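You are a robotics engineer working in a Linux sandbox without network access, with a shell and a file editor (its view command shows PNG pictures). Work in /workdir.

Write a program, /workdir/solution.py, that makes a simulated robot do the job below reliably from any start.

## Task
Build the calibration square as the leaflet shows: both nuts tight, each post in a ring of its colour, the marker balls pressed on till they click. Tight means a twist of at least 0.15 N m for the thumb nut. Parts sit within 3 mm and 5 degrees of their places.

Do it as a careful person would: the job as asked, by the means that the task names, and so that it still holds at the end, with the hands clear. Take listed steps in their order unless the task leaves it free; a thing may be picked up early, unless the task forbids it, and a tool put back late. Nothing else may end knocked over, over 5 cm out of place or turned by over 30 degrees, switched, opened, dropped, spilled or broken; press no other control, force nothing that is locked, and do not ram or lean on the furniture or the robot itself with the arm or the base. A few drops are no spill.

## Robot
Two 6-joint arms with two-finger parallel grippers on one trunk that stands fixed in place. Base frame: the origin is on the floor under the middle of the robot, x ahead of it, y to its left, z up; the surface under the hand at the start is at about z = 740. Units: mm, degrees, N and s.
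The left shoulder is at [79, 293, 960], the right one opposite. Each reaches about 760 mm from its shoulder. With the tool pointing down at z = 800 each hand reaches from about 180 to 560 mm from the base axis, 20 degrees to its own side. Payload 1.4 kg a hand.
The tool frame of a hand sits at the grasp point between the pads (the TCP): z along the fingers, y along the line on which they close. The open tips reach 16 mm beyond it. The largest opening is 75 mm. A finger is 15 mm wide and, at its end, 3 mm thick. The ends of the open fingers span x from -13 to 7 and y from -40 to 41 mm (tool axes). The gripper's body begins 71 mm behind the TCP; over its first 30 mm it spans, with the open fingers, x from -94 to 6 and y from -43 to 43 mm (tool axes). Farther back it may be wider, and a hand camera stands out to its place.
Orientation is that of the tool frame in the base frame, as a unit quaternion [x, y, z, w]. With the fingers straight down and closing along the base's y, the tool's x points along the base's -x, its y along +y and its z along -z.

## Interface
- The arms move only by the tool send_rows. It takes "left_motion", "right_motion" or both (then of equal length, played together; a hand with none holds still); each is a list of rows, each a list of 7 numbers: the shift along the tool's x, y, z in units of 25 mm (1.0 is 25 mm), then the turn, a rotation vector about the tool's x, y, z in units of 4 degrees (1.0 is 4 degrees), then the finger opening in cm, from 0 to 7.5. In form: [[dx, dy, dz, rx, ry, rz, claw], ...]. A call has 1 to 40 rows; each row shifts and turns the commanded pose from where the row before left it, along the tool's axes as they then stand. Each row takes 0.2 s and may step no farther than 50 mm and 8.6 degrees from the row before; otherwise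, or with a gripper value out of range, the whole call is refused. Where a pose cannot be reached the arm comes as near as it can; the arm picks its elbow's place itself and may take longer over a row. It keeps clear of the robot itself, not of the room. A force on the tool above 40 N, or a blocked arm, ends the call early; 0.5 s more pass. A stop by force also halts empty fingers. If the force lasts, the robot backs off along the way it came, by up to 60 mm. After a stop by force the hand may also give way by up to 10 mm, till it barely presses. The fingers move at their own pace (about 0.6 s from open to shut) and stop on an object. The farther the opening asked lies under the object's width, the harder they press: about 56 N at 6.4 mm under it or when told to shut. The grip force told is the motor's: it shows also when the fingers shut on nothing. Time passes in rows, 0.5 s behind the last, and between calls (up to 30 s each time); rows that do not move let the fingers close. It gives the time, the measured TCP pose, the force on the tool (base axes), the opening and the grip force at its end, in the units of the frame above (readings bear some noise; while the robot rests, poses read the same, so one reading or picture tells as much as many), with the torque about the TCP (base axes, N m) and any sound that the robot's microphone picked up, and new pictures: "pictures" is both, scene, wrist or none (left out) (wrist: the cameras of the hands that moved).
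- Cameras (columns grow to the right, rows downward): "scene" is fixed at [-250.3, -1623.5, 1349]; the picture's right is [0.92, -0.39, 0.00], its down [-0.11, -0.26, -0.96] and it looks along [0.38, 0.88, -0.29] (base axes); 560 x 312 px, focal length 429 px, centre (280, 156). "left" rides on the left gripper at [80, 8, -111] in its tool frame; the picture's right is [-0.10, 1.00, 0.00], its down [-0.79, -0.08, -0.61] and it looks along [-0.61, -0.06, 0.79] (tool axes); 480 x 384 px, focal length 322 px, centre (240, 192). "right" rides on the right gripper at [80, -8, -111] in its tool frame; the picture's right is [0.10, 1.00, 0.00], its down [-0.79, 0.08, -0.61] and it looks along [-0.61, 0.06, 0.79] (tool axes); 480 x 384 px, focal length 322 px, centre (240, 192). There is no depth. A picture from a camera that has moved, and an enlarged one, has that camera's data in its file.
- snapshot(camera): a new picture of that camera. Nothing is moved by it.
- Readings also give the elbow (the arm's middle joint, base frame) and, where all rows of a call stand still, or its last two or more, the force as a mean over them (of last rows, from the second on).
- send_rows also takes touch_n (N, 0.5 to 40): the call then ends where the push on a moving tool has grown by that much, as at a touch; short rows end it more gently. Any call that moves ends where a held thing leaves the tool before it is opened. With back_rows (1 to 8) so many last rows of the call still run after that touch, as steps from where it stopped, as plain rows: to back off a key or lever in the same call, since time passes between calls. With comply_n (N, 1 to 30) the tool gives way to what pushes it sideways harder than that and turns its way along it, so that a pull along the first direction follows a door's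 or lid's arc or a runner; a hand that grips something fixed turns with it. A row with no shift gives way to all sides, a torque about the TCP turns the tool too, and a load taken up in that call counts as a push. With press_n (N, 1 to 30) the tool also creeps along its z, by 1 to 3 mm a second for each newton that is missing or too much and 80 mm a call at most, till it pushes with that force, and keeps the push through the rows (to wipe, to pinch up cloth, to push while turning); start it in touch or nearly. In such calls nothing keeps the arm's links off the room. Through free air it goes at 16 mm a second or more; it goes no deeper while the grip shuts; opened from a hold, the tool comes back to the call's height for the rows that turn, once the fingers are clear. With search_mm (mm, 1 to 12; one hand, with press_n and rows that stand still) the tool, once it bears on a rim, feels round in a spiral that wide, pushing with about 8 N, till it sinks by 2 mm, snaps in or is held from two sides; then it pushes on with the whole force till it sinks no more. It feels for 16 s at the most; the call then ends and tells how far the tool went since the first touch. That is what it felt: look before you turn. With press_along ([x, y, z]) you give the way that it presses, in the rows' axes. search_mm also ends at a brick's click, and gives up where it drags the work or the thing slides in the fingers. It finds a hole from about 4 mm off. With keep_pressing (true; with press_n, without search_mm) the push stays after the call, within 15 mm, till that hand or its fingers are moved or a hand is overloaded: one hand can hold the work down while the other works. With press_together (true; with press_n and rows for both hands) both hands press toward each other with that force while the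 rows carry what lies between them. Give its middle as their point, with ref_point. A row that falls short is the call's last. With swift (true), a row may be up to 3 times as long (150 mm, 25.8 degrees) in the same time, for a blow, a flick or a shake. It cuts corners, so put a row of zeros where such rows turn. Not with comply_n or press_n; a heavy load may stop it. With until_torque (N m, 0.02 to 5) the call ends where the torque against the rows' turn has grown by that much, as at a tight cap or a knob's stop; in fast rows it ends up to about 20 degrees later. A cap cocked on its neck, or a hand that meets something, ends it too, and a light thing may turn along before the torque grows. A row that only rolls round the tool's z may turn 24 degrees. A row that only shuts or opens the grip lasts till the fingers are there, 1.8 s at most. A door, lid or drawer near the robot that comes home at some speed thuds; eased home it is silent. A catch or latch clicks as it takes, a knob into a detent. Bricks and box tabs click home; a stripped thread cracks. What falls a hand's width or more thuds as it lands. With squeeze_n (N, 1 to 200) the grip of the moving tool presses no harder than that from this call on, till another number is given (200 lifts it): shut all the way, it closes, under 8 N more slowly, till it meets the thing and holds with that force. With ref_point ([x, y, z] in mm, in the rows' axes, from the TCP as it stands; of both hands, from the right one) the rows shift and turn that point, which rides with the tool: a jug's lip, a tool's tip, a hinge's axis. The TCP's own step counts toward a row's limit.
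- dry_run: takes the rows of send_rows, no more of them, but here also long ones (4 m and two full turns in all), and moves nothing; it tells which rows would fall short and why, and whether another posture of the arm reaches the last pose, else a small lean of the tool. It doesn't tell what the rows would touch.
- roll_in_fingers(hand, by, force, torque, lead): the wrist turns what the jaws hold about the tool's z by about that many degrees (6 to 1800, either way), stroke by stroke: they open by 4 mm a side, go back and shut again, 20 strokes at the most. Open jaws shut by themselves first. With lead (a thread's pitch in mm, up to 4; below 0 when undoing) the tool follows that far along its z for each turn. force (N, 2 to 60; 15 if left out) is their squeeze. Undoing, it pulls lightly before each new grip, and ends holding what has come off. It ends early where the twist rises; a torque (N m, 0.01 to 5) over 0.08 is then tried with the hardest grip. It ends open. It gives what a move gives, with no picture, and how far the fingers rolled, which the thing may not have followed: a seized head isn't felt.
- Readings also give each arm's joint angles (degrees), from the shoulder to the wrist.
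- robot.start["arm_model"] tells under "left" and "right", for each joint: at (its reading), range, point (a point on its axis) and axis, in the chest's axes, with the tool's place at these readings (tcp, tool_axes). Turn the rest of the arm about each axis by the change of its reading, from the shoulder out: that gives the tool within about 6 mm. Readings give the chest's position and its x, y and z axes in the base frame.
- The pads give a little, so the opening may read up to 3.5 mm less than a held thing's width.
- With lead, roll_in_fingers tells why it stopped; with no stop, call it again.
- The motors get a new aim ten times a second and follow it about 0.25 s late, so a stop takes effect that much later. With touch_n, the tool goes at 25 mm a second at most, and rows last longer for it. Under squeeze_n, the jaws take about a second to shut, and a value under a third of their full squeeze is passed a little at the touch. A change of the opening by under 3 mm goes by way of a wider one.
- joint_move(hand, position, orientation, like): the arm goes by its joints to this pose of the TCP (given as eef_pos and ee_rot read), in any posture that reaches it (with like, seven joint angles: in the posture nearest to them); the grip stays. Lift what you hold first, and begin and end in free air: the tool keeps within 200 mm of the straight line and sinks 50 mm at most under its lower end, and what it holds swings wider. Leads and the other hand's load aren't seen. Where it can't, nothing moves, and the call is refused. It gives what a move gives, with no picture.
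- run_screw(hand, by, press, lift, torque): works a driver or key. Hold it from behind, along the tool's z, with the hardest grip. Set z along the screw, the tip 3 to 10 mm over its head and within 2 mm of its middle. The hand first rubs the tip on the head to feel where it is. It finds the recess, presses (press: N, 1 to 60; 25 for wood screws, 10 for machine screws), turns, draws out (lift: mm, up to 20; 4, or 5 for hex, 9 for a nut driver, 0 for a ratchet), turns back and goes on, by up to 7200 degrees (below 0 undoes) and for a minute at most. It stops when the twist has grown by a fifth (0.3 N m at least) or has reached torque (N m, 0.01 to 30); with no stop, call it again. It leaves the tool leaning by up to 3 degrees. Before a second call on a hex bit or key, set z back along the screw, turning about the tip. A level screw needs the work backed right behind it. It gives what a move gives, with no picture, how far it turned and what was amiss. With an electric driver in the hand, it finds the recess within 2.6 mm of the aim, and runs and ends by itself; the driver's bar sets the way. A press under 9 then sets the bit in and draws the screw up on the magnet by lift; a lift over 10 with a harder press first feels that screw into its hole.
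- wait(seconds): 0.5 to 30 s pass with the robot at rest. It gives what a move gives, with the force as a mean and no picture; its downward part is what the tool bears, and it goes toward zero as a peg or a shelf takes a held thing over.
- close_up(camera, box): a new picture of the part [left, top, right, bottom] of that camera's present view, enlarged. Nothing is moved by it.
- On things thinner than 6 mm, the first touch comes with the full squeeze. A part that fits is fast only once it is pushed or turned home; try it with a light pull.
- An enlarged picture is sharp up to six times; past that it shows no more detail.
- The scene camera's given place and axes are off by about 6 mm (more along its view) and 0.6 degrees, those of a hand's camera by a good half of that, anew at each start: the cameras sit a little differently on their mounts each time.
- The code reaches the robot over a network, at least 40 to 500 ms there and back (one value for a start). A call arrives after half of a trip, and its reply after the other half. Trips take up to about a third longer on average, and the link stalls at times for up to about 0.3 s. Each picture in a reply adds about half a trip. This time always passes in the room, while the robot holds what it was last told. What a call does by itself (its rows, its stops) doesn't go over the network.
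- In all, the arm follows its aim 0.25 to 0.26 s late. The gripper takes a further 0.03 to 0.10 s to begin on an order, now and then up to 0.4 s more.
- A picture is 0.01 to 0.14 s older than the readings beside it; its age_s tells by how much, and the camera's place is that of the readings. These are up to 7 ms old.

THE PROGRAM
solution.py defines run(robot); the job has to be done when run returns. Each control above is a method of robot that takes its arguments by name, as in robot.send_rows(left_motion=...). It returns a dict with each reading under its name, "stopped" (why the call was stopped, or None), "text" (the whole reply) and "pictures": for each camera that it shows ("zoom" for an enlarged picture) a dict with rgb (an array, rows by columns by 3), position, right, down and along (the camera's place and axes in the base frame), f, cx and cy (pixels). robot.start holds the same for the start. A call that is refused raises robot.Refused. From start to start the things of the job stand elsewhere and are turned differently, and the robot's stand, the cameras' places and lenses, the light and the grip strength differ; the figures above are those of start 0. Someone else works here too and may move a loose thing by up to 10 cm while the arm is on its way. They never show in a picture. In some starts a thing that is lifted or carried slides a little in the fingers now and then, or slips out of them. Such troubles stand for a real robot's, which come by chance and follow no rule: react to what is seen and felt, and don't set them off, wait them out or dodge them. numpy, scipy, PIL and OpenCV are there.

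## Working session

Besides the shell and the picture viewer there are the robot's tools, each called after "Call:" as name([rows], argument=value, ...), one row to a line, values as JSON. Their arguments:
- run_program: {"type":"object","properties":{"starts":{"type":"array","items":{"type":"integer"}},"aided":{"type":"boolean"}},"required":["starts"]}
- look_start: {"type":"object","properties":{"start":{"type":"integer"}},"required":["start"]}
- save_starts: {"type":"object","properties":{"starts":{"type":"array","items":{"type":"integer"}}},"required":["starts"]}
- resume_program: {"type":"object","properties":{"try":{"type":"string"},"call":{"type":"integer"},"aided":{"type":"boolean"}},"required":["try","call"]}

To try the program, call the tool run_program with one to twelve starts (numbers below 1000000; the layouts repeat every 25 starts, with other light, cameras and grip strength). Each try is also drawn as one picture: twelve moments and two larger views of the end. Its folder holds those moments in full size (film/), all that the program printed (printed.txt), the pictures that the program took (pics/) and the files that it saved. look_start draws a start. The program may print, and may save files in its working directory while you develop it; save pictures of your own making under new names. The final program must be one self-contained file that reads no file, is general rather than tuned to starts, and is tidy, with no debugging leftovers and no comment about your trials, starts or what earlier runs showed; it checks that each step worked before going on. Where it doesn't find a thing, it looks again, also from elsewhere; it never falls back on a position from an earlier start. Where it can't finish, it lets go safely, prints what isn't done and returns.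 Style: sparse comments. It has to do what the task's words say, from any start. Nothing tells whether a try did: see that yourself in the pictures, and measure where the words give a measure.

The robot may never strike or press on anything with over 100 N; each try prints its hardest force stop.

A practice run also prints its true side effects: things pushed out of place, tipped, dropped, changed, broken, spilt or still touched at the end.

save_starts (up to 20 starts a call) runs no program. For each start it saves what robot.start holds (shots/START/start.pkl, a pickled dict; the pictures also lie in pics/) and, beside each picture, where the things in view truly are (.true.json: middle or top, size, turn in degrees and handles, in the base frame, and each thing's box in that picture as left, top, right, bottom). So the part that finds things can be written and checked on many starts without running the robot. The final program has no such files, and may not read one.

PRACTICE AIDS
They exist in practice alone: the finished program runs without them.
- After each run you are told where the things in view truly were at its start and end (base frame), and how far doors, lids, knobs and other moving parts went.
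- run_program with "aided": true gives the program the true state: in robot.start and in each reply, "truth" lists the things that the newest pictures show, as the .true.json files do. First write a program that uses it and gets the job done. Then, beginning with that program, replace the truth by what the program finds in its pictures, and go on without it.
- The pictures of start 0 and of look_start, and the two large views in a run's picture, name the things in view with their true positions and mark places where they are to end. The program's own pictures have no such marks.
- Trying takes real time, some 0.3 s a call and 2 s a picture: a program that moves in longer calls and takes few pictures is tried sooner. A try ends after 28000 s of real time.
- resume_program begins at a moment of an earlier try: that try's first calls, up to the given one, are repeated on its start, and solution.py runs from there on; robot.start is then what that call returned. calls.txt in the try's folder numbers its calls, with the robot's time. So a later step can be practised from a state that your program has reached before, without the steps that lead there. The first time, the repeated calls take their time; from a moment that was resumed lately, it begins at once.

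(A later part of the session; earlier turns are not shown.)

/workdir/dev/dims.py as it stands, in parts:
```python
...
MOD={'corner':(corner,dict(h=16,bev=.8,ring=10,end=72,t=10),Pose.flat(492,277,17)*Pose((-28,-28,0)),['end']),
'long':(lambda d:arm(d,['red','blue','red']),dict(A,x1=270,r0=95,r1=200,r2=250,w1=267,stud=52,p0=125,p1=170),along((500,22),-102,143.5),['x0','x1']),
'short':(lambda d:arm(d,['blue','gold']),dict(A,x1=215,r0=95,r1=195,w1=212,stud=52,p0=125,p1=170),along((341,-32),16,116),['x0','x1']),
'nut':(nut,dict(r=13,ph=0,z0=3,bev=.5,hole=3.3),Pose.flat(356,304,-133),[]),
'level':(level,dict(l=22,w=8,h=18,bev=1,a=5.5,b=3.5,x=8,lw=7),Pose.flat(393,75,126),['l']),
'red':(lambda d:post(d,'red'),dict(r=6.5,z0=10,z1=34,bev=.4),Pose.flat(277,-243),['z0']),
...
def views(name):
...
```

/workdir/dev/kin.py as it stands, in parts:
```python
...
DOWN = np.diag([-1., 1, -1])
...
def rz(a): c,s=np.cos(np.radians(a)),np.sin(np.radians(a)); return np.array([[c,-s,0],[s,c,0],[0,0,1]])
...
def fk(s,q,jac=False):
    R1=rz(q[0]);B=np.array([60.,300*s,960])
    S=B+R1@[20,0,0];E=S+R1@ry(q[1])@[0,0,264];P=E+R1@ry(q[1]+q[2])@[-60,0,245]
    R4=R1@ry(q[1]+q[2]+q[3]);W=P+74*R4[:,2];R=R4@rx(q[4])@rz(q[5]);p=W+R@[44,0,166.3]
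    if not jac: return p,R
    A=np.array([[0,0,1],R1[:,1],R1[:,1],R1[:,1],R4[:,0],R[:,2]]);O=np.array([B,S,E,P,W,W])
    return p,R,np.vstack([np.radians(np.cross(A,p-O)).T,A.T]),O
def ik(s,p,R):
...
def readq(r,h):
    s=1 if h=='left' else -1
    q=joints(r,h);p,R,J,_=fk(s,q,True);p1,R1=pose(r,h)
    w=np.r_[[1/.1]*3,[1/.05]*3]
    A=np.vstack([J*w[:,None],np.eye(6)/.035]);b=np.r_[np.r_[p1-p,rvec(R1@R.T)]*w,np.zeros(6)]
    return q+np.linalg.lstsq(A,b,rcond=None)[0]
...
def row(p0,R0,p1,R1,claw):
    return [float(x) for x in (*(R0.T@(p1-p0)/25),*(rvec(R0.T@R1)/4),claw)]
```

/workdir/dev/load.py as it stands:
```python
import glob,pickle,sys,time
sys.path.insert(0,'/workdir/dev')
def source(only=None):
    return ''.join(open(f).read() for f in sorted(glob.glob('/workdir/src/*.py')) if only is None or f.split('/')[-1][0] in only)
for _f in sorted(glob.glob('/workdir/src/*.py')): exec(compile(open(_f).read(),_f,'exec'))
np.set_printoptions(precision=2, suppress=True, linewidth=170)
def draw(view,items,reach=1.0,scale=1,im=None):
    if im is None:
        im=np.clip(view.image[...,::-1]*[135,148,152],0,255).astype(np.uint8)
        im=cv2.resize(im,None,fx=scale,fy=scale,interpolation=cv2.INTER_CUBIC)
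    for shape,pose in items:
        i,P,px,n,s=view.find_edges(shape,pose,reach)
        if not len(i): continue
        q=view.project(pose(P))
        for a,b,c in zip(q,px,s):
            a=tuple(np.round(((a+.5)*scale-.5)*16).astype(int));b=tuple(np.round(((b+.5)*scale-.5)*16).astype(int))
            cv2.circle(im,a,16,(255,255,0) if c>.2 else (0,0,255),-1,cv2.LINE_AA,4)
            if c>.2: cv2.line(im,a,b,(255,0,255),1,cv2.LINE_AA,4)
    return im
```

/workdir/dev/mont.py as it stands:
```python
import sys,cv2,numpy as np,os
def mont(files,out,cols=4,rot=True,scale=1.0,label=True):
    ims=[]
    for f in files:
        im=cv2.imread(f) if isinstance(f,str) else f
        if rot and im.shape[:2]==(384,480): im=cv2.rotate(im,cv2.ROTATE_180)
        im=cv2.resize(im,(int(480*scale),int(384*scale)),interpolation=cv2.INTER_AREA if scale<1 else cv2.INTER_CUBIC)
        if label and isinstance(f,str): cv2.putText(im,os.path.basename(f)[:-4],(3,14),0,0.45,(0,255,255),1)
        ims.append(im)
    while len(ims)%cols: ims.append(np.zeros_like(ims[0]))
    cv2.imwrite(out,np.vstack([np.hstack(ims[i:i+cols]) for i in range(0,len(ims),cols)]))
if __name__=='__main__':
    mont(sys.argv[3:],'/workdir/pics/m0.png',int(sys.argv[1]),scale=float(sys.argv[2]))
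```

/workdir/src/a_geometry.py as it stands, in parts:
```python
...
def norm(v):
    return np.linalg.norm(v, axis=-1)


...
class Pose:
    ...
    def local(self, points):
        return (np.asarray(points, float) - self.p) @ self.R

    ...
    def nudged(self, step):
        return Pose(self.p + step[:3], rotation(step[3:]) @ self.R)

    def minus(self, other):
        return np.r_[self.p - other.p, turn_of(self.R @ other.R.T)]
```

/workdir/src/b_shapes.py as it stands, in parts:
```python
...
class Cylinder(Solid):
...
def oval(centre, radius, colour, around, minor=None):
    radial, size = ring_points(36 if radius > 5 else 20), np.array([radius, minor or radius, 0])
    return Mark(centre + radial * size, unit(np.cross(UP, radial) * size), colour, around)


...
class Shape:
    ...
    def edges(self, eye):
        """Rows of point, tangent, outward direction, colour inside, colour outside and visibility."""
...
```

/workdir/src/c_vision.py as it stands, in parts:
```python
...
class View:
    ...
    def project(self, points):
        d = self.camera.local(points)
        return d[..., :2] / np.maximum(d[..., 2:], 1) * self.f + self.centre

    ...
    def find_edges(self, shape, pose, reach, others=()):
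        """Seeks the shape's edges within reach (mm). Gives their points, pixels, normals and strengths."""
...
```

View /workdir/pics/m0.png

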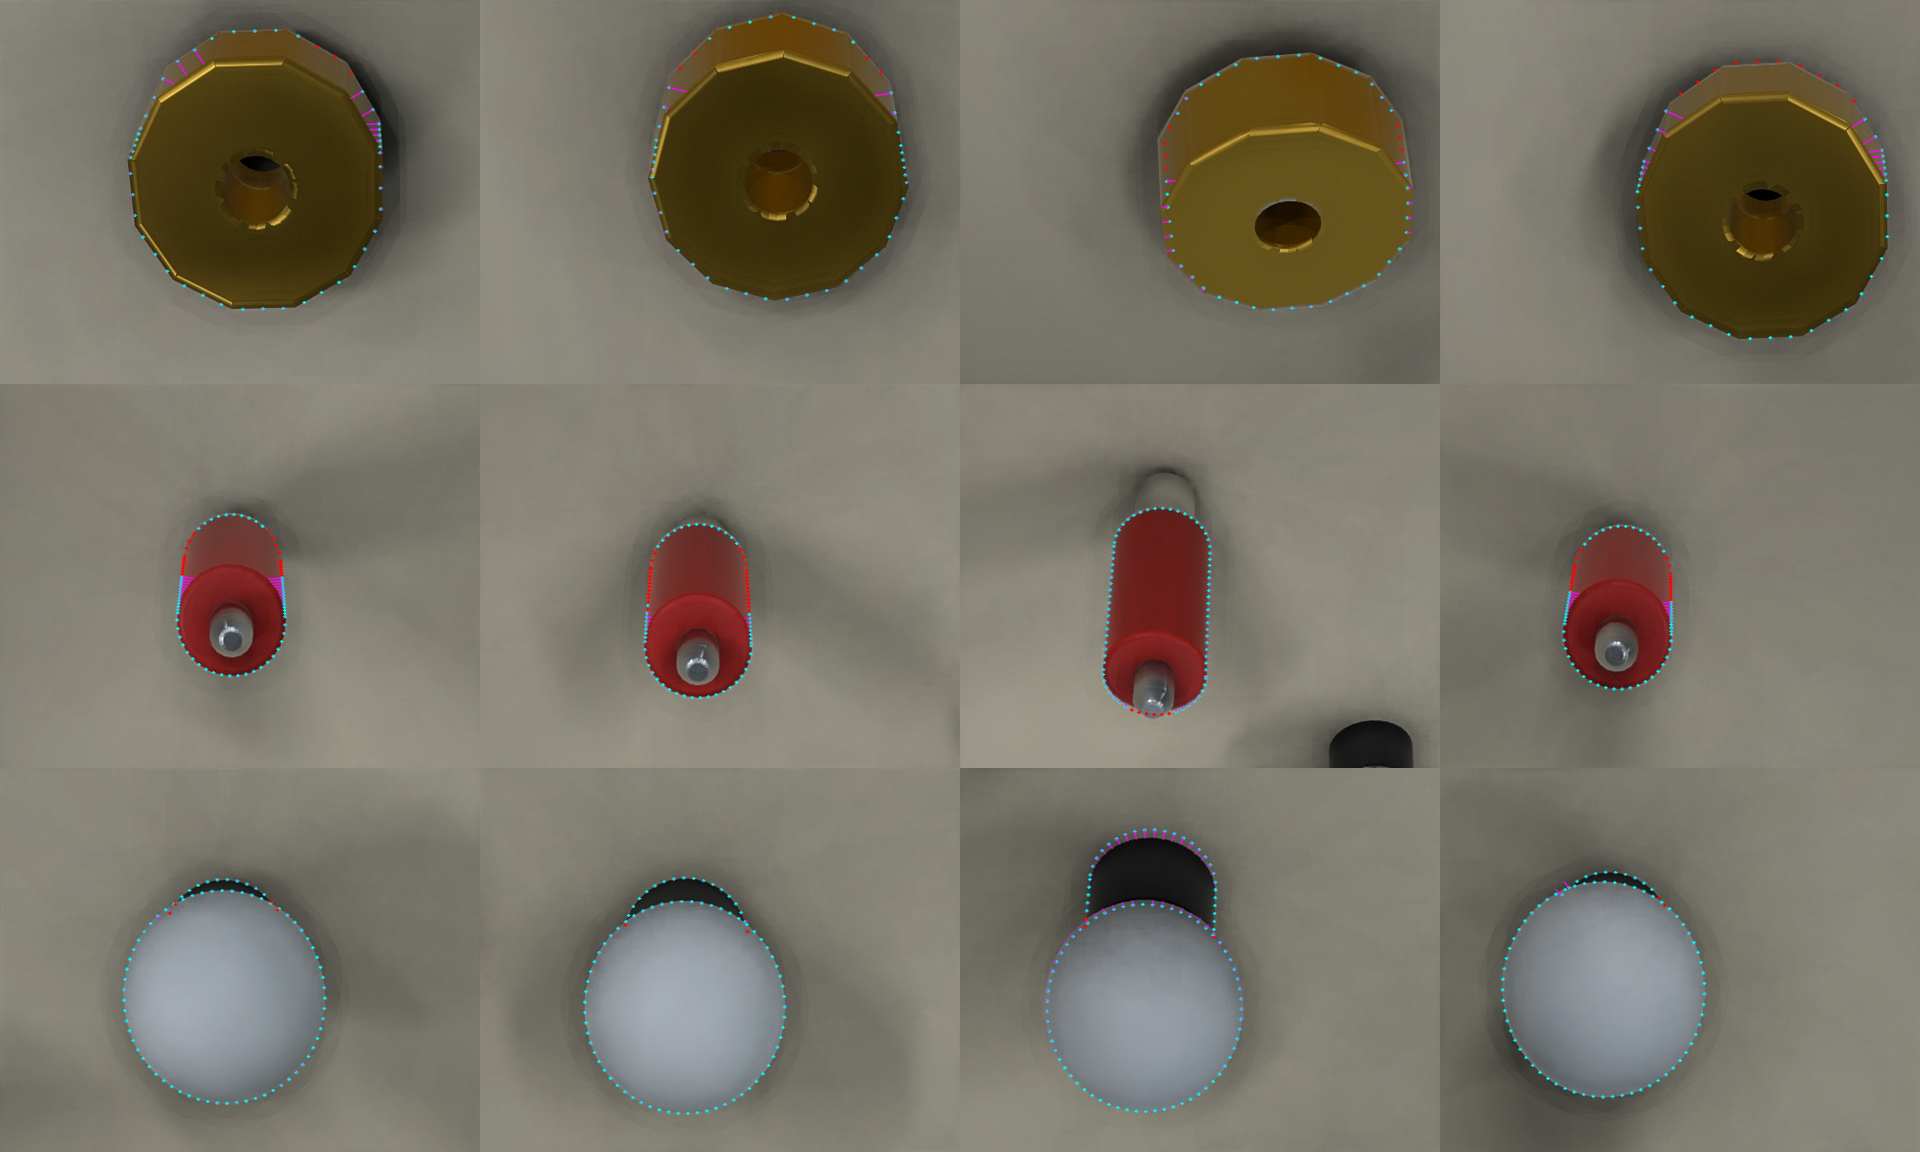

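Call:
look_start(start=0)

```text
time_s: 0.0
left_eef_pos: [355.5, 173.5, 958.6]
left_ee_rot: [0.0, 1.0, 0.002, 0.003]
left_ft_force: [-0.5, -0.4, 0.0]
left_moment: [-0.01, 0.0, -0.02]
left_width: 75.1
left_grasp_force: 0.1
left_joint angles: [20.5, 19.8, 0.0, 86.0, 74.0, 90.2, 20.6]
left_elbow: [163.2, 261.6, 1209.5]
right_eef_pos: [279.8, -437.6, 1013.4]
right_ee_rot: [0.002, 1.0, -0.006, 0.0]
right_ft_force: [0.0, -0.7, 0.3]
right_moment: [-0.04, 0.0, -0.01]
right_width: 75.3
right_grasp_force: 0.1
right_joint angles: [-27.3, 5.6, 0.0, 91.1, 83.0, 90.6, -27.0]
right_elbow: [99.4, -318.0, 1223.4]
chest position: [0.0, -0.0, 959.9]
chest axes: [[1.0, 0.0, 0.0], [0.0, 1.0, 0.0], [0.0, 0.0, 1.0]]
pictures: runs/010_start0/pics/000_scene.png, runs/010_start0/pics/000_right.png, runs/010_start0/pics/000_left.png
```

```bash
cd /workdir && python dev/mont.py 3 1.3 runs/010_start0/pics/000_scene.png runs/010_start0/pics/000_left.png runs/010_start0/pics/000_right.png; python -c "
import json
for k in ('scene','left','right'):
    for t in json.load(open(f'shots/0/pics/000_{k}.true.json')) if isinstance(json.load(open(f'shots/0/pics/000_{k}.true.json')),list) else [json.load(open(f'shots/0/pics/000_{k}.true.json'))]:
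        print(k,str(t)[:2500])
"
```

```text
scene {'time_s': 0.0, 'things': [{'name': 'corner piece', 'centre': [492.0, 277.0, 756.0], 'size': [88.0, 88.0, 32.0], 'yaw': 17.0, 'tilt': 0, 'foot_top_z': [740.0, 772.0], 'box': [253, 152, 278, 162]}, {'name': 'long arm', 'centre': [500.0, 22.0, 750.0], 'size': [253.0, 32.0, 20.0], 'yaw': -102.0, 'tilt': 0, 'foot_top_z': [740.0, 760.0], 'box': [279, 161, 299, 183]}, {'name': 'short arm', 'centre': [341.0, -32.0, 750.0], 'size': [198.0, 32.0, 20.0], 'yaw': 16.0, 'tilt': 0, 'foot_top_z': [740.0, 760.0], 'box': [238, 172, 279, 186]}, {'name': 'spirit level', 'centre': [265.0, 81.0, 749.0], 'size': [44.0, 16.0, 18.0], 'yaw': 169.0, 'tilt': 0, 'foot_top_z': [740.0, 758.0], 'box': [228, 172, 238, 177]}, {'name': 'spirit level', 'centre': [393.0, 75.0, 749.0], 'size': [44.0, 16.0, 18.0], 'yaw': 126.0, 'tilt': 0, 'foot_top_z': [740.0, 758.0], 'box': [256, 168, 266, 174]}, {'name': 'tall gold post', 'centre': [517.0, -332.0, 786.0], 'size': [13.0, 13.0, 79.0], 'yaw': -92.0, 'tilt': 0, 'foot_top_z': [747.0, 826.0], 'box': [330, 178, 334, 197]}, {'name': 'short red post', 'centre': [277.0, -243.0, 759.0], 'size': [13.0, 13.0, 39.0], 'yaw': -102.0, 'tilt': 0, 'foot_top_z': [740.0, 779.0]}, {'name': 'medium blue post', 'centre': [471.0, -376.0, 775.0], 'size': [13.0, 13.0, 57.0], 'yaw': -92.0, 'tilt': 0, 'foot_top_z': [747.0, 804.0], 'box': [325, 190, 329, 203]}, {'name': 'short red post', 'centre': [462.0, -218.0, 759.0], 'size': [13.0, 13.0, 39.0], 'yaw': 11.0, 'tilt': 0, 'foot_top_z': [740.0, 779.0]}, {'name': 'tall gold post', 'centre': [516.0, -377.0, 786.0], 'size': [13.0, 13.0, 79.0], 'yaw': -92.0, 'tilt': 0, 'foot_top_z': [747.0, 826.0], 'box': [336, 182, 340, 201]}, {'name': 'thumb nut', 'centre': [356.0, 304.0, 747.0], 'size':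 [26.0, 26.0, 15.0], 'yaw': -133.0, 'tilt': 0, 'foot_top_z': [740.0, 755.0]}, {'name': 'thumb nut', 'centre': [337.0, 100.0, 747.0], 'size': [26.0, 26.0, 15.0], 'yaw': -24.0, 'tilt': 0, 'foot_top_z': [740.0, 755.0]}, {'name': 'marker ball', 'centre': [342.0, -501.0, 754.0], 'size': [21.0, 21.0, 28.0], 'yaw': 94.0, 'tilt': 0, 'foot_top_z': [740.0, 768.0], 'box': [307, 219, 314, 228]}, {'name': 'marker ball', 'centre': [531.0, -142.0, 754.0], 'size': [21.0, 21.0, 28.0], 'yaw': 34.0, 'tilt': 0, 'foot_top_z': [740.0, 768.0]}, {'name': 'marker ball', 'centre': [304.0, -189.0, 754.0], 'size': [21.0, 21.0, 28.0], 'yaw': -112.0, 'tilt': 0, 'foot_top_z': [740.0, 768.0]}, {'name': 'marker ball', 'centre': [493.0, -454.0, 754.0], 'size': [21.0, 21.0, 2
left {'time_s': 0.0, 'things': [{'name': 'corner piece', 'centre': [492.0, 277.0, 756.0], 'size': [88.0, 88.0, 32.0], 'yaw': 17.0, 'tilt': 0, 'foot_top_z': [740.0, 772.0], 'box': [301, 105, 387, 196]}, {'name': 'long arm', 'centre': [500.0, 22.0, 750.0], 'size': [253.0, 32.0, 20.0], 'yaw': -102.0, 'tilt': 0, 'foot_top_z': [740.0, 760.0], 'box': [34, 180, 245, 211]}, {'name': 'short arm', 'centre': [341.0, -32.0, 750.0], 'size': [198.0, 32.0, 20.0], 'yaw': 16.0, 'tilt': 0, 'foot_top_z': [740.0, 760.0], 'box': [0, 23, 114, 166]}, {'name': 'spirit level', 'centre': [265.0, 81.0, 749.0], 'size': [44.0, 16.0, 18.0], 'yaw': 169.0, 'tilt': 0, 'foot_top_z': [740.0, 758.0]}, {'name': 'spirit level', 'centre': [393.0, 75.0, 749.0], 'size': [44.0, 16.0, 18.0], 'yaw': 126.0, 'tilt': 0, 'foot_top_z': [740.0, 758.0], 'box': [135, 85, 175, 130]}, {'name': 'tall gold post', 'centre': [517.0, -332.0, 786.0], 'size': [13.0, 13.0, 79.0], 'yaw': -92.0, 'tilt': 0, 'foot_top_z': [747.0, 826.0]}, {'name': 'short red post', 'centre': [277.0, -243.0, 759.0],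 'size': [13.0, 13.0, 39.0], 'yaw': -102.0, 'tilt': 0, 'foot_top_z': [740.0, 779.0]}, {'name': 'medium blue post', 'centre': [471.0, -376.0, 775.0], 'size': [13.0, 13.0, 57.0], 'yaw': -92.0, 'tilt': 0, 'foot_top_z': [747.0, 804.0]}, {'name': 'short red post', 'centre': [462.0, -218.0, 759.0], 'size': [13.0, 13.0, 39.0], 'yaw': 11.0, 'tilt': 0, 'foot_top_z': [740.0, 779.0]}, {'name': 'tall gold post', 'centre': [516.0, -377.0, 786.0], 'size': [13.0, 13.0, 79.0], 'yaw': -92.0, 'tilt': 0, 'foot_top_z': [747.0, 826.0]}, {'name': 'thumb nut', 'centre': [356.0, 304.0, 747.0], 'size': [26.0, 26.0, 15.0], 'yaw': -133.0, 'tilt': 0, 'foot_top_z': [740.0, 755.0], 'box': [370, 5, 404, 40]}, {'name': 'thumb nut', 'centre': [337.0, 100.0, 747.0], 'size': [26.0, 26.0, 15.0], 'yaw': -24.0, 'tilt': 0, 'foot_top_z': [740.0, 755.0], 'box': [143, 31, 174, 63]}, {'name': 'marker ball', 'centre': [342.0, -501.0, 754.0], 'size': [21.0, 21.0, 28.0], 'yaw': 94.0, 'tilt': 0, 'foot_top_z': [740.0, 768.0]}, {'name': 'marker ball', 'centre': [531.0, -142.0, 754.0], 'size': [21.0, 21.0, 28.0], 'yaw': 34.0, 'tilt': 0, 'foot_top_z': [740.0, 768.0], 'box': [27, 222, 48, 242]}, {'name': 'marker ball', 'centre': [304.0, -189.0, 754.0], 'size': [21.0, 21.0, 28.0], 'yaw': -112.0, 'tilt': 0, 'foot_top_z': [740.0, 768.0]}, {'name': 'marker ball', 'centre': [493.0, -454.0, 754.0], 'size': [21.0, 21.0, 28.0], 'yaw': 28.0, 'tilt': 0, 'foot_top_z': [740.0, 768.0]}]}
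right {'time_s': 0.0, 'things': [{'name': 'corner piece', 'centre': [492.0, 277.0, 756.0], 'size': [88.0, 88.0, 32.0], 'yaw': 17.0, 'tilt': 0, 'foot_top_z': [740.0, 772.0]}, {'name': 'long arm', 'centre': [500.0, 22.0, 750.0], 'size': [253.0, 32.0, 20.0], 'yaw': -102.0, 'tilt': 0, 'foot_top_z': [740.0, 760.0], 'box': [448, 182, 480, 213]}, {'name': 'short arm', 'centre': [341.0, -32.0, 750.0], 'size': [198.0, 32.0, 20.0], 'yaw': 16.0, 'tilt': 0, 'foot_top_z': [740.0, 760.0]}, {'name': 'spirit level', 'centre': [265.0, 81.0, 749.0], 'size': [44.0, 16.0, 18.0], 'yaw': 169.0, 'tilt': 0, 'foot_top_z': [740.0, 758.0]}, {'name': 'spirit level', 'centre': [393.0, 75.0, 749.0], 'size': [44.0, 16.0, 18.0], 'yaw': 126.0, 'tilt': 0, 'foot_top_z': [740.0, 758.0]}, {'name': 'tall gold post', 'centre': [517.0, -332.0, 786.0], 'size': [13.0, 13.0, 79.0], 'yaw': -92.0, 'tilt': 0, 'foot_top_z': [747.0, 826.0], 'box': [294, 206, 306, 244]}, {'name': 'short red post', 'centre': [277.0, -243.0, 759.0], 'size': [13.0, 13.0, 39.0], 'yaw': -102.0, 'tilt': 0, 'foot_top_z': [740.0, 779.0], 'box': [416, 38, 439, 57]}, {'name': 'medium blue post', 'centre': [471.0, -376.0, 775.0], 'size': [13.0, 13.0, 57.0], 'yaw': -92.0, 'tilt': 0, 'foot_top_z': [747.0, 804.0], 'box': [270, 179, 281, 205]}, {'name': 'short red post', 'centre': [462.0, -218.0, 759.0], 'size': [13.0, 13.0, 39.0], 'yaw': 11.0, 'tilt': 0, 'foot_top_z': [740.0, 779.0], 'box': [379, 176, 394, 196]}, {'name': 'tall gold post', 'centre': [516.0, -377.0, 786.0], 'size': [13.0, 13.0, 79.0], 'yaw': -92.0, 'tilt': 0, 'foot_top_z': [747.0, 826.0], 'box': [265, 203, 276, 241]}, {'name': 'thumb nut', 'centre': [356.0, 304.0, 747.0], 'size': [26.0, 26.0, 15.0], 'yaw': -133.0, 'tilt': 0, 'foot_top_z': [740.0, 755.0]}, {'name': 'thumb nut', 'centre':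 [337.0, 100.0, 747.0], 'size': [26.0, 26.0, 15.0], 'yaw': -24.0, 'tilt': 0, 'foot_top_z': [740.0, 755.0]}, {'name': 'marker ball', 'centre': [342.0, -501.0, 754.0], 'size': [21.0, 21.0, 28.0], 'yaw': 94.0, 'tilt': 0, 'foot_top_z': [740.0, 768.0], 'box': [173, 76, 191, 97]}, {'name': 'marker ball', 'centre': [531.0, -142.0, 754.0], 'size': [21.0, 21.0, 28.0], 'yaw': 34.0, 'tilt': 0, 'foot_top_z': [740.0, 768.0], 'box': [408, 212, 425, 230]}, {'name': 'marker ball', 'centre': [304.0, -189.0, 754.0], 'size': [21.0, 21.0, 28.0], 'yaw': -112.0, 'tilt': 0, 'foot_top_z': [740.0, 768.0], 'box': [447, 64, 473, 86]}, {'name': 'marker ball', 'centre': [493.0, -454.0, 754.0], 'size': [21.0, 21.0, 28.0], 
```

View /workdir/pics/m0.png

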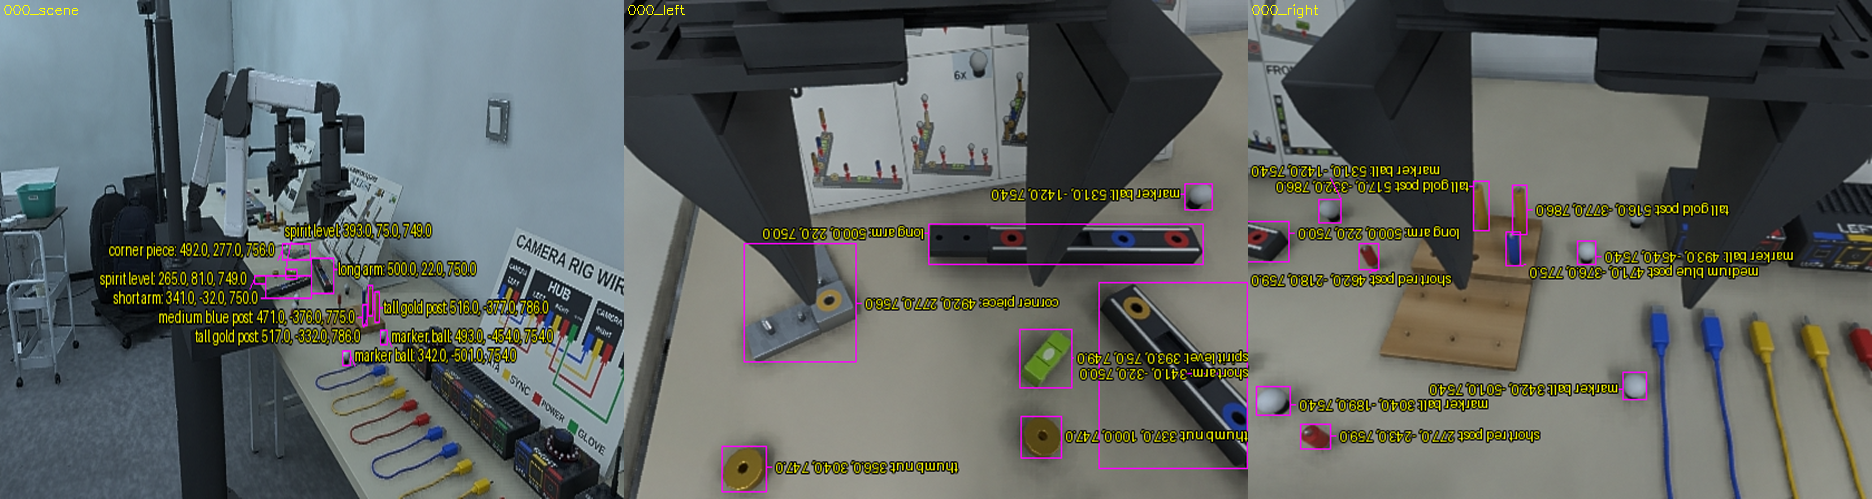

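```bash
cd /workdir/dev && cat > dims2.py <<'EOF'
from dims import *
def corner(d):
    S=[box(-d['h'],d['h'],d['h'],0,20,'steel',d['bev'])];M=[oval((0,0,20),d['ring'],'gold','steel'),oval((0,0,20),d['hole'],'hole','gold')]
    for yaw in(0,90):
        S.append(box(16,d['end'],d['h'],0,d['t'],'steel',d['bev'],yaw))
    return Shape(S,M)
def post(d,c): return Shape([Cylinder(d['r'],d['z0'],d['z1'],c,bevel=d['bev'])],[],0)
MOD['corner']=(corner,dict(h=16,bev=.8,ring=10,end=72,t=10,hole=5),MOD['corner'][2],['end'])
MOD['ball']=(ball,dict(r=10.5,z=17.5,rb=7,bev=.5),MOD['ball'][2],['r'])
MOD['nut']=(*MOD['nut'][:3],['r','hole','ph'])
MOD['red']=(*MOD['red'][:3],['r','z0'])
for name in sys.argv[1:]:
    f,d,P0,fixed=MOD[name];d=dict(d);keys=[k for k in d if k not in fixed]
    V=views(name);poses=[]
    sh=f(d)
    for w,z in V:
        F=Fit([w],sh,P0,[8,8,4,1,1,2],12);F=Fit([z,w],sh,F.pose,[8,8,4,1,1,2],3,prior=P0);poses.append(F.pose)
    for it in range(5):
        sh=f(d);n=len(keys)+6*len(V);H=np.zeros((n,n));g=np.zeros(n)
        for vi,(w,z) in enumerate(V):
            P=poses[vi]
            for v in (z,):
                i,pts,px,nr,s=v.find_edges(sh,P,1.5 if it<3 else .8)
                if not len(i): continue
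                eye=P.local(v.camera.p);base=v.project(P(pts));miss=((px-base)*nr).sum(1)
                J=np.zeros((len(i),n))
                for ki,k in enumerate(keys):
                    for e in(.01,-.01):
                        q=f({**d,k:d[k]+e}).edges(eye)[0]
                        if len(q)==len(sh.edges(eye)[0]): J[:,ki]=((v.project(P(q[i]))-base)*nr).sum(1)/e;break
                for k in range(6):
                    e=np.zeros(6);e[k]=.01
                    J[:,len(keys)+6*vi+k]=((v.project(P.nudged(e)(pts))-base)*nr).sum(1)/.01
                W=s/(1+(miss/2)**2)/4
                H+=J.T@(J*W[:,None]);g+=J.T@(W*miss)
            sl=slice(len(keys)+6*vi,len(keys)+6*vi+6);pr=1/np.array([8,8,4,1.5,1.5,3])**2
            H[sl,sl]+=np.diag(pr);g[sl]-=pr*P.minus(P0)
        H[:len(keys),:len(keys)]+=np.eye(len(keys))*.5
        x=np.linalg.solve(H,g)
        for ki,k in enumerate(keys): d[k]+=x[ki]
        d['bev']=max(d['bev'],0.05)
        poses=[P.nudged(x[len(keys)+6*vi:len(keys)+6*vi+6]) for vi,P in enumerate(poses)]
    sd=np.sqrt(np.diag(np.linalg.inv(H)))
    print(name,len(V),' '.join(f'{k}={d[k]:.2f}({sd[i]:.2f})' for i,k in enumerate(keys)))
EOF
time python dims2.py corner long short nut level red ball
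```

```text
corner 5 h=16.05(0.06) bev=0.70(0.30) ring=10.54(0.05) t=9.69(0.27) hole=5.16(0.68)
long 10 xs=72.34(0.26) h=16.04(0.08) bev=0.79(0.23) ring=10.56(0.03) hole=4.99(0.04) wy0=11.22(0.04) wy1=13.79(0.05) pin=3.54(0.05) dowel=26.27(0.16) w0=76.00(0.20) pw=8.71(0.05) r0=95.07(0.18) r1=200.20(0.18) r2=250.33(0.15) w1=266.47(0.20) stud=52.14(0.17) p0=124.42(0.21) p1=169.88(0.21)
short 9 xs=73.50(0.42) h=15.71(0.07) bev=0.05(0.31) ring=10.56(0.04) hole=5.08(0.03) wy0=11.27(0.04) wy1=13.81(0.04) pin=3.59(0.05) dowel=25.97(0.15) w0=75.99(0.18) pw=8.71(0.04) r0=95.12(0.15) r1=195.54(0.14) w1=211.57(0.19) stud=51.99(0.16) p0=122.68(0.17) p1=168.11(0.16)
nut 5 z0=5.56(0.91) bev=0.05(0.64)
level 5 w=8.03(0.10) h=18.16(0.36) bev=1.58(0.34) a=5.87(0.05) b=3.43(0.04) x=8.00(0.04) lw=6.78(0.05)
red 5 z1=31.26(0.97) bev=0.05(0.71)
ball 5 z=17.30(0.67) rb=6.98(0.07) bev=0.05(0.94)
real	0m12.067s
user	0m20.474s
sys	0m0.180s
```

```bash
cd /workdir && sed -n 1,200p runs/007_start0/solution.py | tail -60; head -c 5000 runs/007_start0/printed.txt
```

```text
def ik(s,p,R):
    W=p-R@[44,0,166.3]-[60,300*s,960]
    a=np.degrees(np.arctan2(W[1],W[0]));M=rz(-a)@R
    al=-np.degrees(np.arcsin(M[1,2]));ph=np.degrees(np.arctan2(M[0,2],M[2,2]))%360
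    ro=np.degrees(np.arctan2(M[1,0],M[1,1]))
    x=np.hypot(W[0],W[1])-20-74*np.sin(np.radians(ph));z=W[2]-74*np.cos(np.radians(ph))
    L=np.hypot(60,245);c=(x*x+z*z-264**2-L*L)/(2*264*L)
    if abs(c)>1: return None
    e=np.arccos(c);q2=np.degrees(np.arctan2(x,z)-np.arctan2(L*np.sin(e),264+L*np.cos(e)));q3=np.degrees(e+np.arctan2(60,245))
    return np.array([a,q2,q3,ph-q2-q3,al,ro])
def joints(r,h):
    s=1 if h=='left' else -1
    j=r[h+'_joint angles'];return np.array([-s*j[0],j[1],j[3],j[4],-s*(j[5]-90),-s*j[6]])
def pose(r,h): return np.array(r[h+'_eef_pos'],float), Rot.from_quat(r[h+'_ee_rot']).as_matrix()
def readq(r,h):
    s=1 if h=='left' else -1
    q=joints(r,h);p,R,J,_=fk(s,q,True);p1,R1=pose(r,h)
    w=np.r_[[1/.1]*3,[1/.05]*3]
    A=np.vstack([J*w[:,None],np.eye(6)/.035]);b=np.r_[np.r_[p1-p,rvec(R1@R.T)]*w,np.zeros(6)]
    return q+np.linalg.lstsq(A,b,rcond=None)[0]
def camR(p): 
    u,s,v=np.linalg.svd(np.array([p['right'],p['down'],p['along']]).T);return u@v
def row(p0,R0,p1,R1,claw):
    return [float(x) for x in (*(R0.T@(p1-p0)/25),*(rvec(R0.T@R1)/4),claw)]
def run(robot):
    h,s='left',1
    r=robot.start;log=[]
    C=[readq(r,h)]
    def send(qs,tag,**kw):
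        rows=[];a=fk(s,C[0])
        for q in qs:
            b=fk(s,q);rows.append(row(*a,*b,7.5));a=b
        r=robot.send_rows(left_motion=rows,**kw);C[0]=np.array(qs[-1],float)
        q=readq(r,h);log.append((tag,C[0],q,r['time_s'],r['left_ft_force'],r['left_moment']))
        return q
    def lin(q1,tag='lin'):
        n=int(np.abs(q1-C[0]).max()/4)+1
        return send([C[0]+(q1-C[0])*(i+1)/n for i in range(n)],tag)
    q0=ik(s,np.array([400.,100,830]),rz(-20)@DOWN)
    lin(q0)
    for j in range(6):
        for sg,n in((1,12),(-1,24),(1,12)):
            for i in range(n): send([C[0]+np.eye(6)[j]*sg*.15],'j%d'%j)
    rng=np.random.default_rng(0)
    D=np.array([.6,1.3,1.2,.9,.8,.8])
    for mode in (1,2):
      for k in range(8):
        q1=q0+rng.normal(0,1,6)*[5,3,3,3,3,10]
        lin(q1)
        n=20 if mode==1 else 10
        qs=[]
        for i in range(n): qs+=[q1+D*(1-i/n)*(-1)**i]*mode
        send(qs+[q1],'degauss%d'%mode)
    for k in range(3):
        p,R=fk(s,C[0]+rng.normal(0,1,6)*2)
        r=robot.joint_move(hand=h,position=p.tolist(),orientation=Rot.from_matrix(R).as_quat().tolist())
        C[0]=ik(s,p,R);log.append(('jm',C[0],readq(r,h),r['time_s']))
        send([C[0]+D*(1-i/20)*(-1)**i for i in range(20)]+[C[0]],'degauss3')
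    print(r['text'][:400])
    pickle.dump(log,open('log.pkl','wb'))
time_s: 340.0
left_eef_pos: [420.8, 48.1, 826.7]
left_ee_rot: [0.338, 0.938, -0.024, 0.075]
left_ft_force: [2.2, -1.4, -0.2]
left_moment: [0.06, 0.04, 0.07]
left_width: 75.1
left_grasp_force: 0.1
left_joint angles: [35.2, 44.7, 0.0, 76.7, 49.6, 89.6, -4.3]
left_elbow: [226.6, 182.9, 1148.6]
right_eef_pos: [279.8, -437.6, 1013.5]
right_ee_rot: [0.003, 1.0, -0.006, 0.0]
right_ft_force: [0.5, 0.0, -0
```

```bash
cd /workdir/dev && cat > j1.py <<'EOF'
from kin import *
L=pickle.load(open('/workdir/runs/007_start0/log.pkl','rb'))
for j in range(6):
    e=[l for l in L if l[0]=='j%d'%j];q0=e[0][1][j]-.15
    print(j,' '.join('%.2f'%(l[2][j]-q0) for l in e))
E=[];T=[]
for l in L:
    if len(l)<6: continue
    p,R,J,_=fk(1,l[2],True)
    tau=J[:3].T@np.array(l[4])*180/np.pi/1000+J[3:].T@np.array(l[5])
    E.append(np.radians(l[2]-l[1]));T.append(tau)
E=np.array(E);T=np.array(T)
for j in range(6):
    A=np.c_[E[:,j],np.ones(len(E))];x,*_=np.linalg.lstsq(A,T[:,j],rcond=None);print(j,x,(T[:,j]-A@x).std(),np.degrees(E[:,j]).min(),np.degrees(E[:,j]).max())
EOF
python j1.py
```

```text
0 0.33 0.39 0.59 0.53 0.59 0.68 0.77 0.78 1.05 1.10 1.34 1.46 1.39 1.31 1.34 1.20 1.13 0.94 0.85 0.62 0.54 0.43 0.33 0.09 0.01 -0.00 -0.23 -0.29 -0.51 -0.57 -0.87 -1.02 -1.10 -1.26 -1.52 -1.60 -1.60 -1.55 -1.35 -1.35 -1.26 -1.15 -0.95 -0.91 -0.89 -0.63 -0.58 -0.21
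1 -0.21 -0.21 -0.21 0.10 0.12 0.13 0.32 0.42 0.53 1.07 1.25 1.23 1.25 1.24 1.24 1.28 1.25 1.23 1.18 1.18 1.18 1.18 1.01 1.01 1.02 0.53 0.51 0.30 0.22 -0.04 -0.04 -0.21 -0.21 -0.57 -0.70 -0.70 -0.70 -0.74 -0.79 -0.77 -0.77 -0.77 -0.76 -0.69 -0.74 -0.67 -0.69 -0.64
2 0.19 0.20 0.21 0.25 0.40 0.39 0.69 0.72 0.71 1.50 1.49 1.61 1.60 1.58 1.39 1.38 1.39 1.06 0.77 0.76 0.37 0.28 0.27 0.02 -0.11 -0.39 -0.37 -0.11 -0.34 -0.32 -0.60 -0.60 -0.91 -0.90 -1.22 -1.48 -1.43 -1.39 -1.43 -1.39 -0.90 -0.93 -0.94 -0.94 -0.93 -0.42 -0.42 -0.41
3 0.26 0.28 0.53 0.48 0.59 0.70 0.70 0.89 0.91 1.78 1.72 1.75 1.74 1.74 1.30 1.50 1.41 0.79 0.89 0.83 0.32 0.38 0.38 0.38 -0.11 -0.08 -0.08 -0.58 -0.57 -0.48 -0.99 -1.00 -0.95 -1.50 -1.50 -1.48 -1.50 -1.59 -1.26 -1.28 -1.28 -1.27 -1.27 -0.70 -0.78 -0.71 -0.23 -0.23
4 -0.01 0.01 0.21 0.21 0.43 0.42 0.61 0.71 0.92 0.91 1.00 1.61 1.62 1.60 1.59 1.31 1.32 1.32 1.06 0.99 0.89 0.74 0.61 0.61 -0.04 0.00 -0.00 -0.01 -0.11 -0.82 -0.82 -0.81 -0.97 -0.97 -1.11 -1.68 -1.70 -1.67 -1.66 -1.33 -1.39 -1.39 -1.10 -0.92 -0.92 -0.81 -0.61 -0.71
5 -0.07 0.20 0.19 0.19 0.42 0.42 0.67 0.67 0.92 0.92 1.43 1.54 1.53 1.51 1.51 1.31 1.31 1.31 1.11 0.83 0.83 0.62 0.41 0.31 0.02 0.04 -0.09 -0.28 -0.37 -0.58 -0.67 -0.67 -0.89 -0.98 -1.21 -1.36 -1.36 -1.36 -1.30 -1.27 -1.29 -1.09 -1.09 -0.79 -0.76 -0.57 -0.58 -0.37
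0 [20.13 -0.02] 0.20853391701259563 -0.4741873433419422 0.36447877106559906
1 [-5.02  0.08] 0.373483921728611 -1.241369205591333 1.2044328599603844
2 [25.71  0.17] 0.7877779812773945 -0.640986196495092 1.5032461084876587
3 [38.37  0.13] 0.5786788226786903 -0.6870839378596898 0.6931460581098108
4 [3.42 0.02] 0.09181469777977055 -0.7053957742499698 0.637065633300751
5 [4.59 0.  ] 0.039449704133462105 -0.6071284364908873 0.5276933370118879
```

```bash
cd /workdir && python - <<'EOF'
head=open('dev/kin.py').read()
open('solution.py','w').write(head+'''
def run(robot):
    h,s='left',1
    r=robot.start;log=[]
    C=[readq(r,h)]
    def send(qs,tag,**kw):
        rows=[];a=fk(s,C[0])
        for q in qs:
            b=fk(s,q);rows.append(row(*a,*b,7.5));a=b
        r=robot.send_rows(left_motion=rows,**kw);C[0]=np.array(qs[-1],float)
        q=readq(r,h);log.append((tag,C[0],q,r['time_s'],r['left_ft_force'],r['left_moment'],r.get('pictures')))
        return q
    def seg(a,b,n): return [a+(b-a)*(i+1)/n for i in range(n)]
    def lin(q1,tag='lin'):
        return send(seg(C[0],q1,int(np.abs(q1-C[0]).max()/4)+1),tag)
    rng=np.random.default_rng(0)
    for pi,(p0,R0) in enumerate(((np.array([400.,60,800]),rz(-20)@DOWN),(np.array([300.,200,800]),rz(40)@DOWN))):
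        lin(ik(s,p0+[0,0,30],R0))
        for mode,n in enumerate((1,3,8,20)):
            for k in range(8):
                p=p0+rng.uniform(-2,2,3)
                q=ik(s,p,R0);q1=ik(s,p+[0,0,15],R0)
                sg=np.sign(q1-q);sg[[0,4,5]]=1
                q2=q1+sg*np.array([1.2,1.5,1.5,1.5,1.5,1.5])
                send(seg(C[0],q2,2)+[q2]*2+seg(q2,q1,max(n//2,1))+seg(q1,q,n),(pi,mode))
                if k>=5:
                    send(seg(q,ik(s,p-[0,0,3],R0),2),(pi,mode,'on'))
                    robot.wait(seconds=2);send([C[0]],(pi,mode,'wait'))
        for k in range(3):
            p=p0+rng.uniform(-2,2,3);q=ik(s,p,R0);lin(ik(s,p+[0,0,20],R0));lin(q)
            for i in range(10):
                e=q-log[-1][2]
                send([C[0]+e*.7],(pi,'fb',tuple(q)))
    pickle.dump(log,open('log.pkl','wb'))
''')
EOF
```

```text
(no output)
```

Call:
run_program(starts=[0,3])

```text
start 0: the program ran to its end; ended at 411 s after 210 calls; force stops 0; side effects: none; picture: runs/011_start0/film.png
truly, at the start (base frame, mm): corner piece middle [492.0, 277.0, 756.0], turned 17.0 degrees; long arm middle [500.0, 22.0, 750.0], turned -102.0 degrees; short arm middle [341.0, -32.0, 750.0], turned 16.0 degrees; spirit level middle [265.0, 81.0, 749.0], turned 169.0 degrees; spirit level middle [393.0, 75.0, 749.0], turned 126.0 degrees; tall gold post middle [517.0, -332.0, 786.0], turned -92.0 degrees; short red post middle [277.0, -243.0, 759.0], turned -102.0 degrees; medium blue post middle [471.0, -376.0, 775.0], turned -92.0 degrees; short red post middle [462.0, -218.0, 759.0], turned 11.0 degrees; tall gold post middle [516.0, -377.0, 786.0], turned -92.0 degrees; thumb nut middle [356.0, 304.0, 747.0], turned -133.0 degrees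; thumb nut middle [337.0, 100.0, 747.0], turned -24.0 degrees; marker ball middle [342.0, -501.0, 754.0], turned 94.0 degrees; marker ball middle [531.0, -142.0, 754.0], turned 34.0 degrees; marker ball middle [304.0, -189.0, 754.0], turned -112.0 degrees; marker ball middle [493.0, -454.0, 754.0], turned 28.0 degrees
truly, at the end (base frame, mm): corner piece middle [492.0, 277.0, 756.0], turned 17.0 degrees; long arm middle [500.0, 22.0, 750.0], turned -102.0 degrees; short arm middle [341.0, -32.0, 750.0], turned 16.0 degrees; spirit level middle [265.0, 81.0, 749.0], turned 169.0 degrees; spirit level middle [393.0, 75.0, 749.0], turned 126.0 degrees; tall gold post middle [517.0, -332.0, 786.0], turned -92.0 degrees; short red post middle [277.0, -243.0, 759.0], turned -102.0 degrees; medium blue post middle [471.0, -376.0, 775.0], turned -92.0 degrees; short red post middle [462.0, -218.0, 759.0], turned 11.0 degrees; tall gold post middle [516.0, -377.0, 786.0], turned -92.0 degrees; thumb nut middle [356.0, 304.0, 747.0], turned -133.0 degrees; thumb nut middle [337.0, 100.0, 747.0], turned -24.0 degrees; marker ball middle [342.0, -501.0, 754.0], turned 94.0 degrees; marker ball middle [531.0, -142.0, 754.0], turned 34.0 degrees; marker ball middle [304.0, -189.0, 754.0], turned -112.0 degrees; marker ball middle [493.0, -454.0, 754.0], turned 28.0 degrees

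start 3: the program ran to its end; ended at 413 s after 210 calls; force stops 0; side effects: none; picture: runs/011_start3/film.png
truly, at the start (base frame, mm): corner piece middle [308.0, 61.0, 756.0], turned -170.0 degrees; long arm middle [436.0, 38.0, 750.0], turned -108.0 degrees; short arm middle [339.0, 224.0, 750.0], turned 4.0 degrees; spirit level middle [329.0, 278.0, 749.0], turned -14.0 degrees; spirit level middle [356.0, 363.0, 749.0], turned -163.0 degrees; tall gold post middle [526.0, -263.0, 786.0], turned -89.0 degrees; short red post middle [222.0, -136.0, 759.0], turned -112.0 degrees; medium blue post middle [482.0, -309.0, 775.0], turned -89.0 degrees; short red post middle [635.0, -344.0, 759.0], turned 61.0 degrees; medium blue post middle [525.0, -218.0, 775.0], turned -89.0 degrees; tall gold post middle [527.0, -308.0, 786.0], turned -89.0 degrees; thumb nut middle [220.0, 346.0, 747.0], turned -167.0 degrees; thumb nut middle [533.0, 159.0, 747.0], turned 14.0 degrees; marker ball middle [545.0, -104.0, 754.0], turned -56.0 degrees; marker ball middle [600.0, -253.0, 754.0], turned 138.0 degrees; marker ball middle [496.0, -143.0, 754.0], turned 41.0 degrees
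truly, at the end (base frame, mm): corner piece middle [308.0, 61.0, 756.0], turned -170.0 degrees; long arm middle [436.0, 38.0, 750.0], turned -108.0 degrees; short arm middle [339.0, 224.0, 750.0], turned 4.0 degrees; spirit level middle [329.0, 278.0, 749.0], turned -14.0 degrees; spirit level middle [356.0, 363.0, 749.0], turned -163.0 degrees; tall gold post middle [526.0, -263.0, 786.0], turned -89.0 degrees; short red post middle [222.0, -136.0, 759.0], turned -112.0 degrees; medium blue post middle [482.0, -309.0, 775.0], turned -89.0 degrees; short red post middle [635.0, -344.0, 759.0], turned 61.0 degrees; tall gold post middle [527.0, -308.0, 786.0], turned -89.0 degrees; thumb nut middle [220.0, 346.0, 747.0], turned -167.0 degrees; thumb nut middle [533.0, 159.0, 747.0], turned 14.0 degrees; marker ball middle [545.0, -104.0, 754.0], turned -56.0 degrees; marker ball middle [496.0, -143.0, 754.0], turned 41.0 degrees; marker ball middle [409.0, -393.0, 754.0], turned -43.0 degrees; marker ball middle [325.0, -102.0, 754.0], turned -107.0 degrees
```

```bash
cd /workdir/dev && cat > j2.py <<'EOF'
from kin import *
for st in (0,3):
  L=pickle.load(open(f'/workdir/runs/011_start{st}/log.pkl','rb'))
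  for pi in (0,1):
    for m in range(4):
      for tag in((pi,m),(pi,m,'on'),(pi,m,'wait')):
        e=[l for l in L if l[0]==tag]
        dq=np.array([l[2]-l[1] for l in e]);dp=np.array([fk(1,l[2])[0]-fk(1,l[1])[0] for l in e])
        if len(tag)==2 or m==2: print(st,tag,dq.mean(0),dq.std(0),dp.mean(0),dp.std(0))
    e=[l for l in L if len(l[0])==3 and l[0][:2]==(pi,'fb')]
    print(np.array([np.linalg.norm((fk(1,l[2])[0]-fk(1,np.array(l[0][2]))[0])[:2]) for l in e]).reshape(3,10))
EOF
python j2.py
```

```text
0 (0, 0) [ 0.35 -0.79 -0.17  0.05  0.36  0.25] [0.11 0.25 0.32 0.2  0.08 0.18] [ 3.39 -0.24  6.2 ] [0.95 0.93 0.89]
0 (0, 1) [ 0.25 -0.75 -0.16  0.2   0.26  0.05] [0.09 0.13 0.22 0.17 0.07 0.1 ] [ 2.43 -0.28  5.97] [0.59 0.65 0.61]
0 (0, 2) [ 0.25 -0.7  -0.19  0.09  0.45  0.1 ] [0.12 0.12 0.15 0.17 0.16 0.21] [ 2.55 -0.97  5.66] [0.6  0.49 0.69]
0 (0, 2, 'on') [ 0.15 -0.49 -0.39  0.28  0.38 -0.05] [0.08 0.07 0.17 0.27 0.17 0.15] [ 2.08 -1.4   5.  ] [0.44 0.09 0.24]
0 (0, 2, 'wait') [ 0.14 -0.49 -0.36  0.27  0.37 -0.05] [0.09 0.08 0.18 0.27 0.18 0.15] [ 1.89 -1.41  4.87] [0.42 0.13 0.28]
0 (0, 3) [ 0.02 -0.73  0.01 -0.01  0.37 -0.07] [0.11 0.17 0.25 0.18 0.18 0.16] [ 1.07 -1.93  5.07] [0.79 0.25 0.69]
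[[1.28 1.15 1.36 1.06 0.91 0.98 1.   1.1  1.55 1.61]
 [2.21 2.81 1.2  0.51 2.24 2.24 3.16 2.55 0.91 1.16]
 [1.39 2.68 1.88 1.24 0.44 0.62 0.37 1.36 2.   2.04]]
0 (1, 0) [-0.17 -0.99  0.5  -0.04  0.18 -0.37] [0.17 0.2  0.33 0.26 0.1  0.15] [-0.95 -1.26  2.76] [1.42 0.8  1.02]
0 (1, 1) [-0.13 -0.69  0.56 -0.39  0.15 -0.51] [0.18 0.17 0.18 0.24 0.12 0.21] [-0.55 -1.15  1.22] [0.66 0.72 0.91]
0 (1, 2) [-0.2  -0.55  0.52 -0.47  0.29 -0.44] [0.07 0.17 0.18 0.26 0.08 0.09] [-0.64 -1.85  0.8 ] [0.25 0.37 0.76]
0 (1, 2, 'on') [-0.26 -0.53  0.54 -0.53  0.29 -0.46] [0.11 0.2  0.3  0.33 0.04 0.05] [-0.59 -2.11  0.67] [0.38 0.4  0.47]
0 (1, 2, 'wait') [-0.26 -0.52  0.56 -0.53  0.29 -0.46] [0.11 0.2  0.31 0.33 0.04 0.04] [-0.74 -2.08  0.59] [0.4  0.4  0.47]
0 (1, 3) [-0.61 -0.54  0.33 -0.17  0.18 -1.01] [0.17 0.13 0.17 0.12 0.05 0.24] [-0.88 -3.62  1.38] [0.67 0.98 0.67]
[[2.76 1.38 1.97 0.57 1.46 0.97 0.34 1.15 0.45 0.39]
 [1.6  2.51 0.49 0.52 0.43 1.44 0.59 0.96 0.44 0.03]
 [2.96 2.54 1.76 0.14 0.14 0.7  0.61 0.52 0.52 0.75]]
3 (0, 0) [ 0.24 -0.8  -0.36  0.13  0.29  0.13] [0.12 0.16 0.43 0.28 0.12 0.15] [ 3.69 -1.2   6.95] [0.74 0.95 0.92]
3 (0, 1) [ 0.31 -0.72 -0.22  0.17  0.32  0.06] [0.07 0.2  0.29 0.25 0.1  0.12] [ 2.87 -0.28  5.93] [0.56 0.46 0.83]
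3 (0, 2) [ 0.13 -0.6  -0.25  0.06  0.31  0.09] [0.06 0.17 0.3  0.3  0.09 0.17] [ 2.43 -1.52  5.12] [0.59 0.6  0.9 ]
3 (0, 2, 'on') [ 0.06 -0.57 -0.3   0.05  0.27 -0.11] [0.04 0.11 0.27 0.17 0.1  0.15] [ 2.33 -2.1   5.02] [0.47 0.43 0.49]
3 (0, 2, 'wait') [ 0.04 -0.55 -0.27  0.05  0.25 -0.12] [0.04 0.11 0.27 0.18 0.09 0.15] [ 2.11 -2.07  4.8 ] [0.45 0.42 0.5 ]
3 (0, 3) [ 0.05 -0.63 -0.03  0.03  0.38 -0.12] [0.08 0.29 0.45 0.31 0.07 0.12] [ 1.03 -1.7   4.54] [0.93 0.21 0.45]
[[2.56 0.6  3.23 1.86 2.36 0.99 0.4  0.22 0.28 0.73]
 [2.5  0.43 0.3  0.56 1.16 0.41 0.77 1.03 1.24 0.45]
 [1.43 2.71 0.68 0.52 2.83 0.25 0.63 0.46 0.69 1.62]]
3 (1, 0) [-0.15 -0.65  0.4  -0.32  0.2  -0.56] [0.14 0.13 0.11 0.14 0.06 0.12] [ 0.14 -1.62  1.59] [0.55 0.59 0.63]
3 (1, 1) [-0.19 -0.76  0.62 -0.46  0.18 -0.61] [0.13 0.15 0.15 0.2  0.1  0.21] [-0.57 -1.57  1.32] [0.32 0.62 0.49]
3 (1, 2) [-0.23 -0.66  0.69 -0.68  0.42 -0.67] [0.09 0.14 0.22 0.23 0.1  0.13] [-0.65 -2.46  0.81] [0.55 0.49 0.32]
3 (1, 2, 'on') [-0.27 -0.83  0.94 -0.82  0.43 -0.71] [0.06 0.22 0.11 0.09 0.03 0.1 ] [-1.41 -2.51  0.79] [0.38 0.13 0.6 ]
3 (1, 2, 'wait') [-0.29 -0.82  0.96 -0.81  0.41 -0.71] [0.06 0.22 0.11 0.1  0.04 0.09] [-1.63 -2.47  0.7 ] [0.41 0.11 0.59]
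3 (1, 3) [-0.62 -0.61  0.38 -0.39  0.29 -0.93] [0.18 0.1  0.13 0.11 0.13 0.16] [-0.23 -4.12  1.53] [0.38 0.76 0.42]
[[3.5  3.18 0.64 0.41 0.47 1.67 0.24 0.26 0.12 1.9 ]
 [3.23 2.1  0.68 0.35 0.85 0.86 0.75 0.7  0.51 0.54]
 [2.33 2.82 0.49 0.46 0.25 0.45 1.33 1.2  0.29 0.27]]
```

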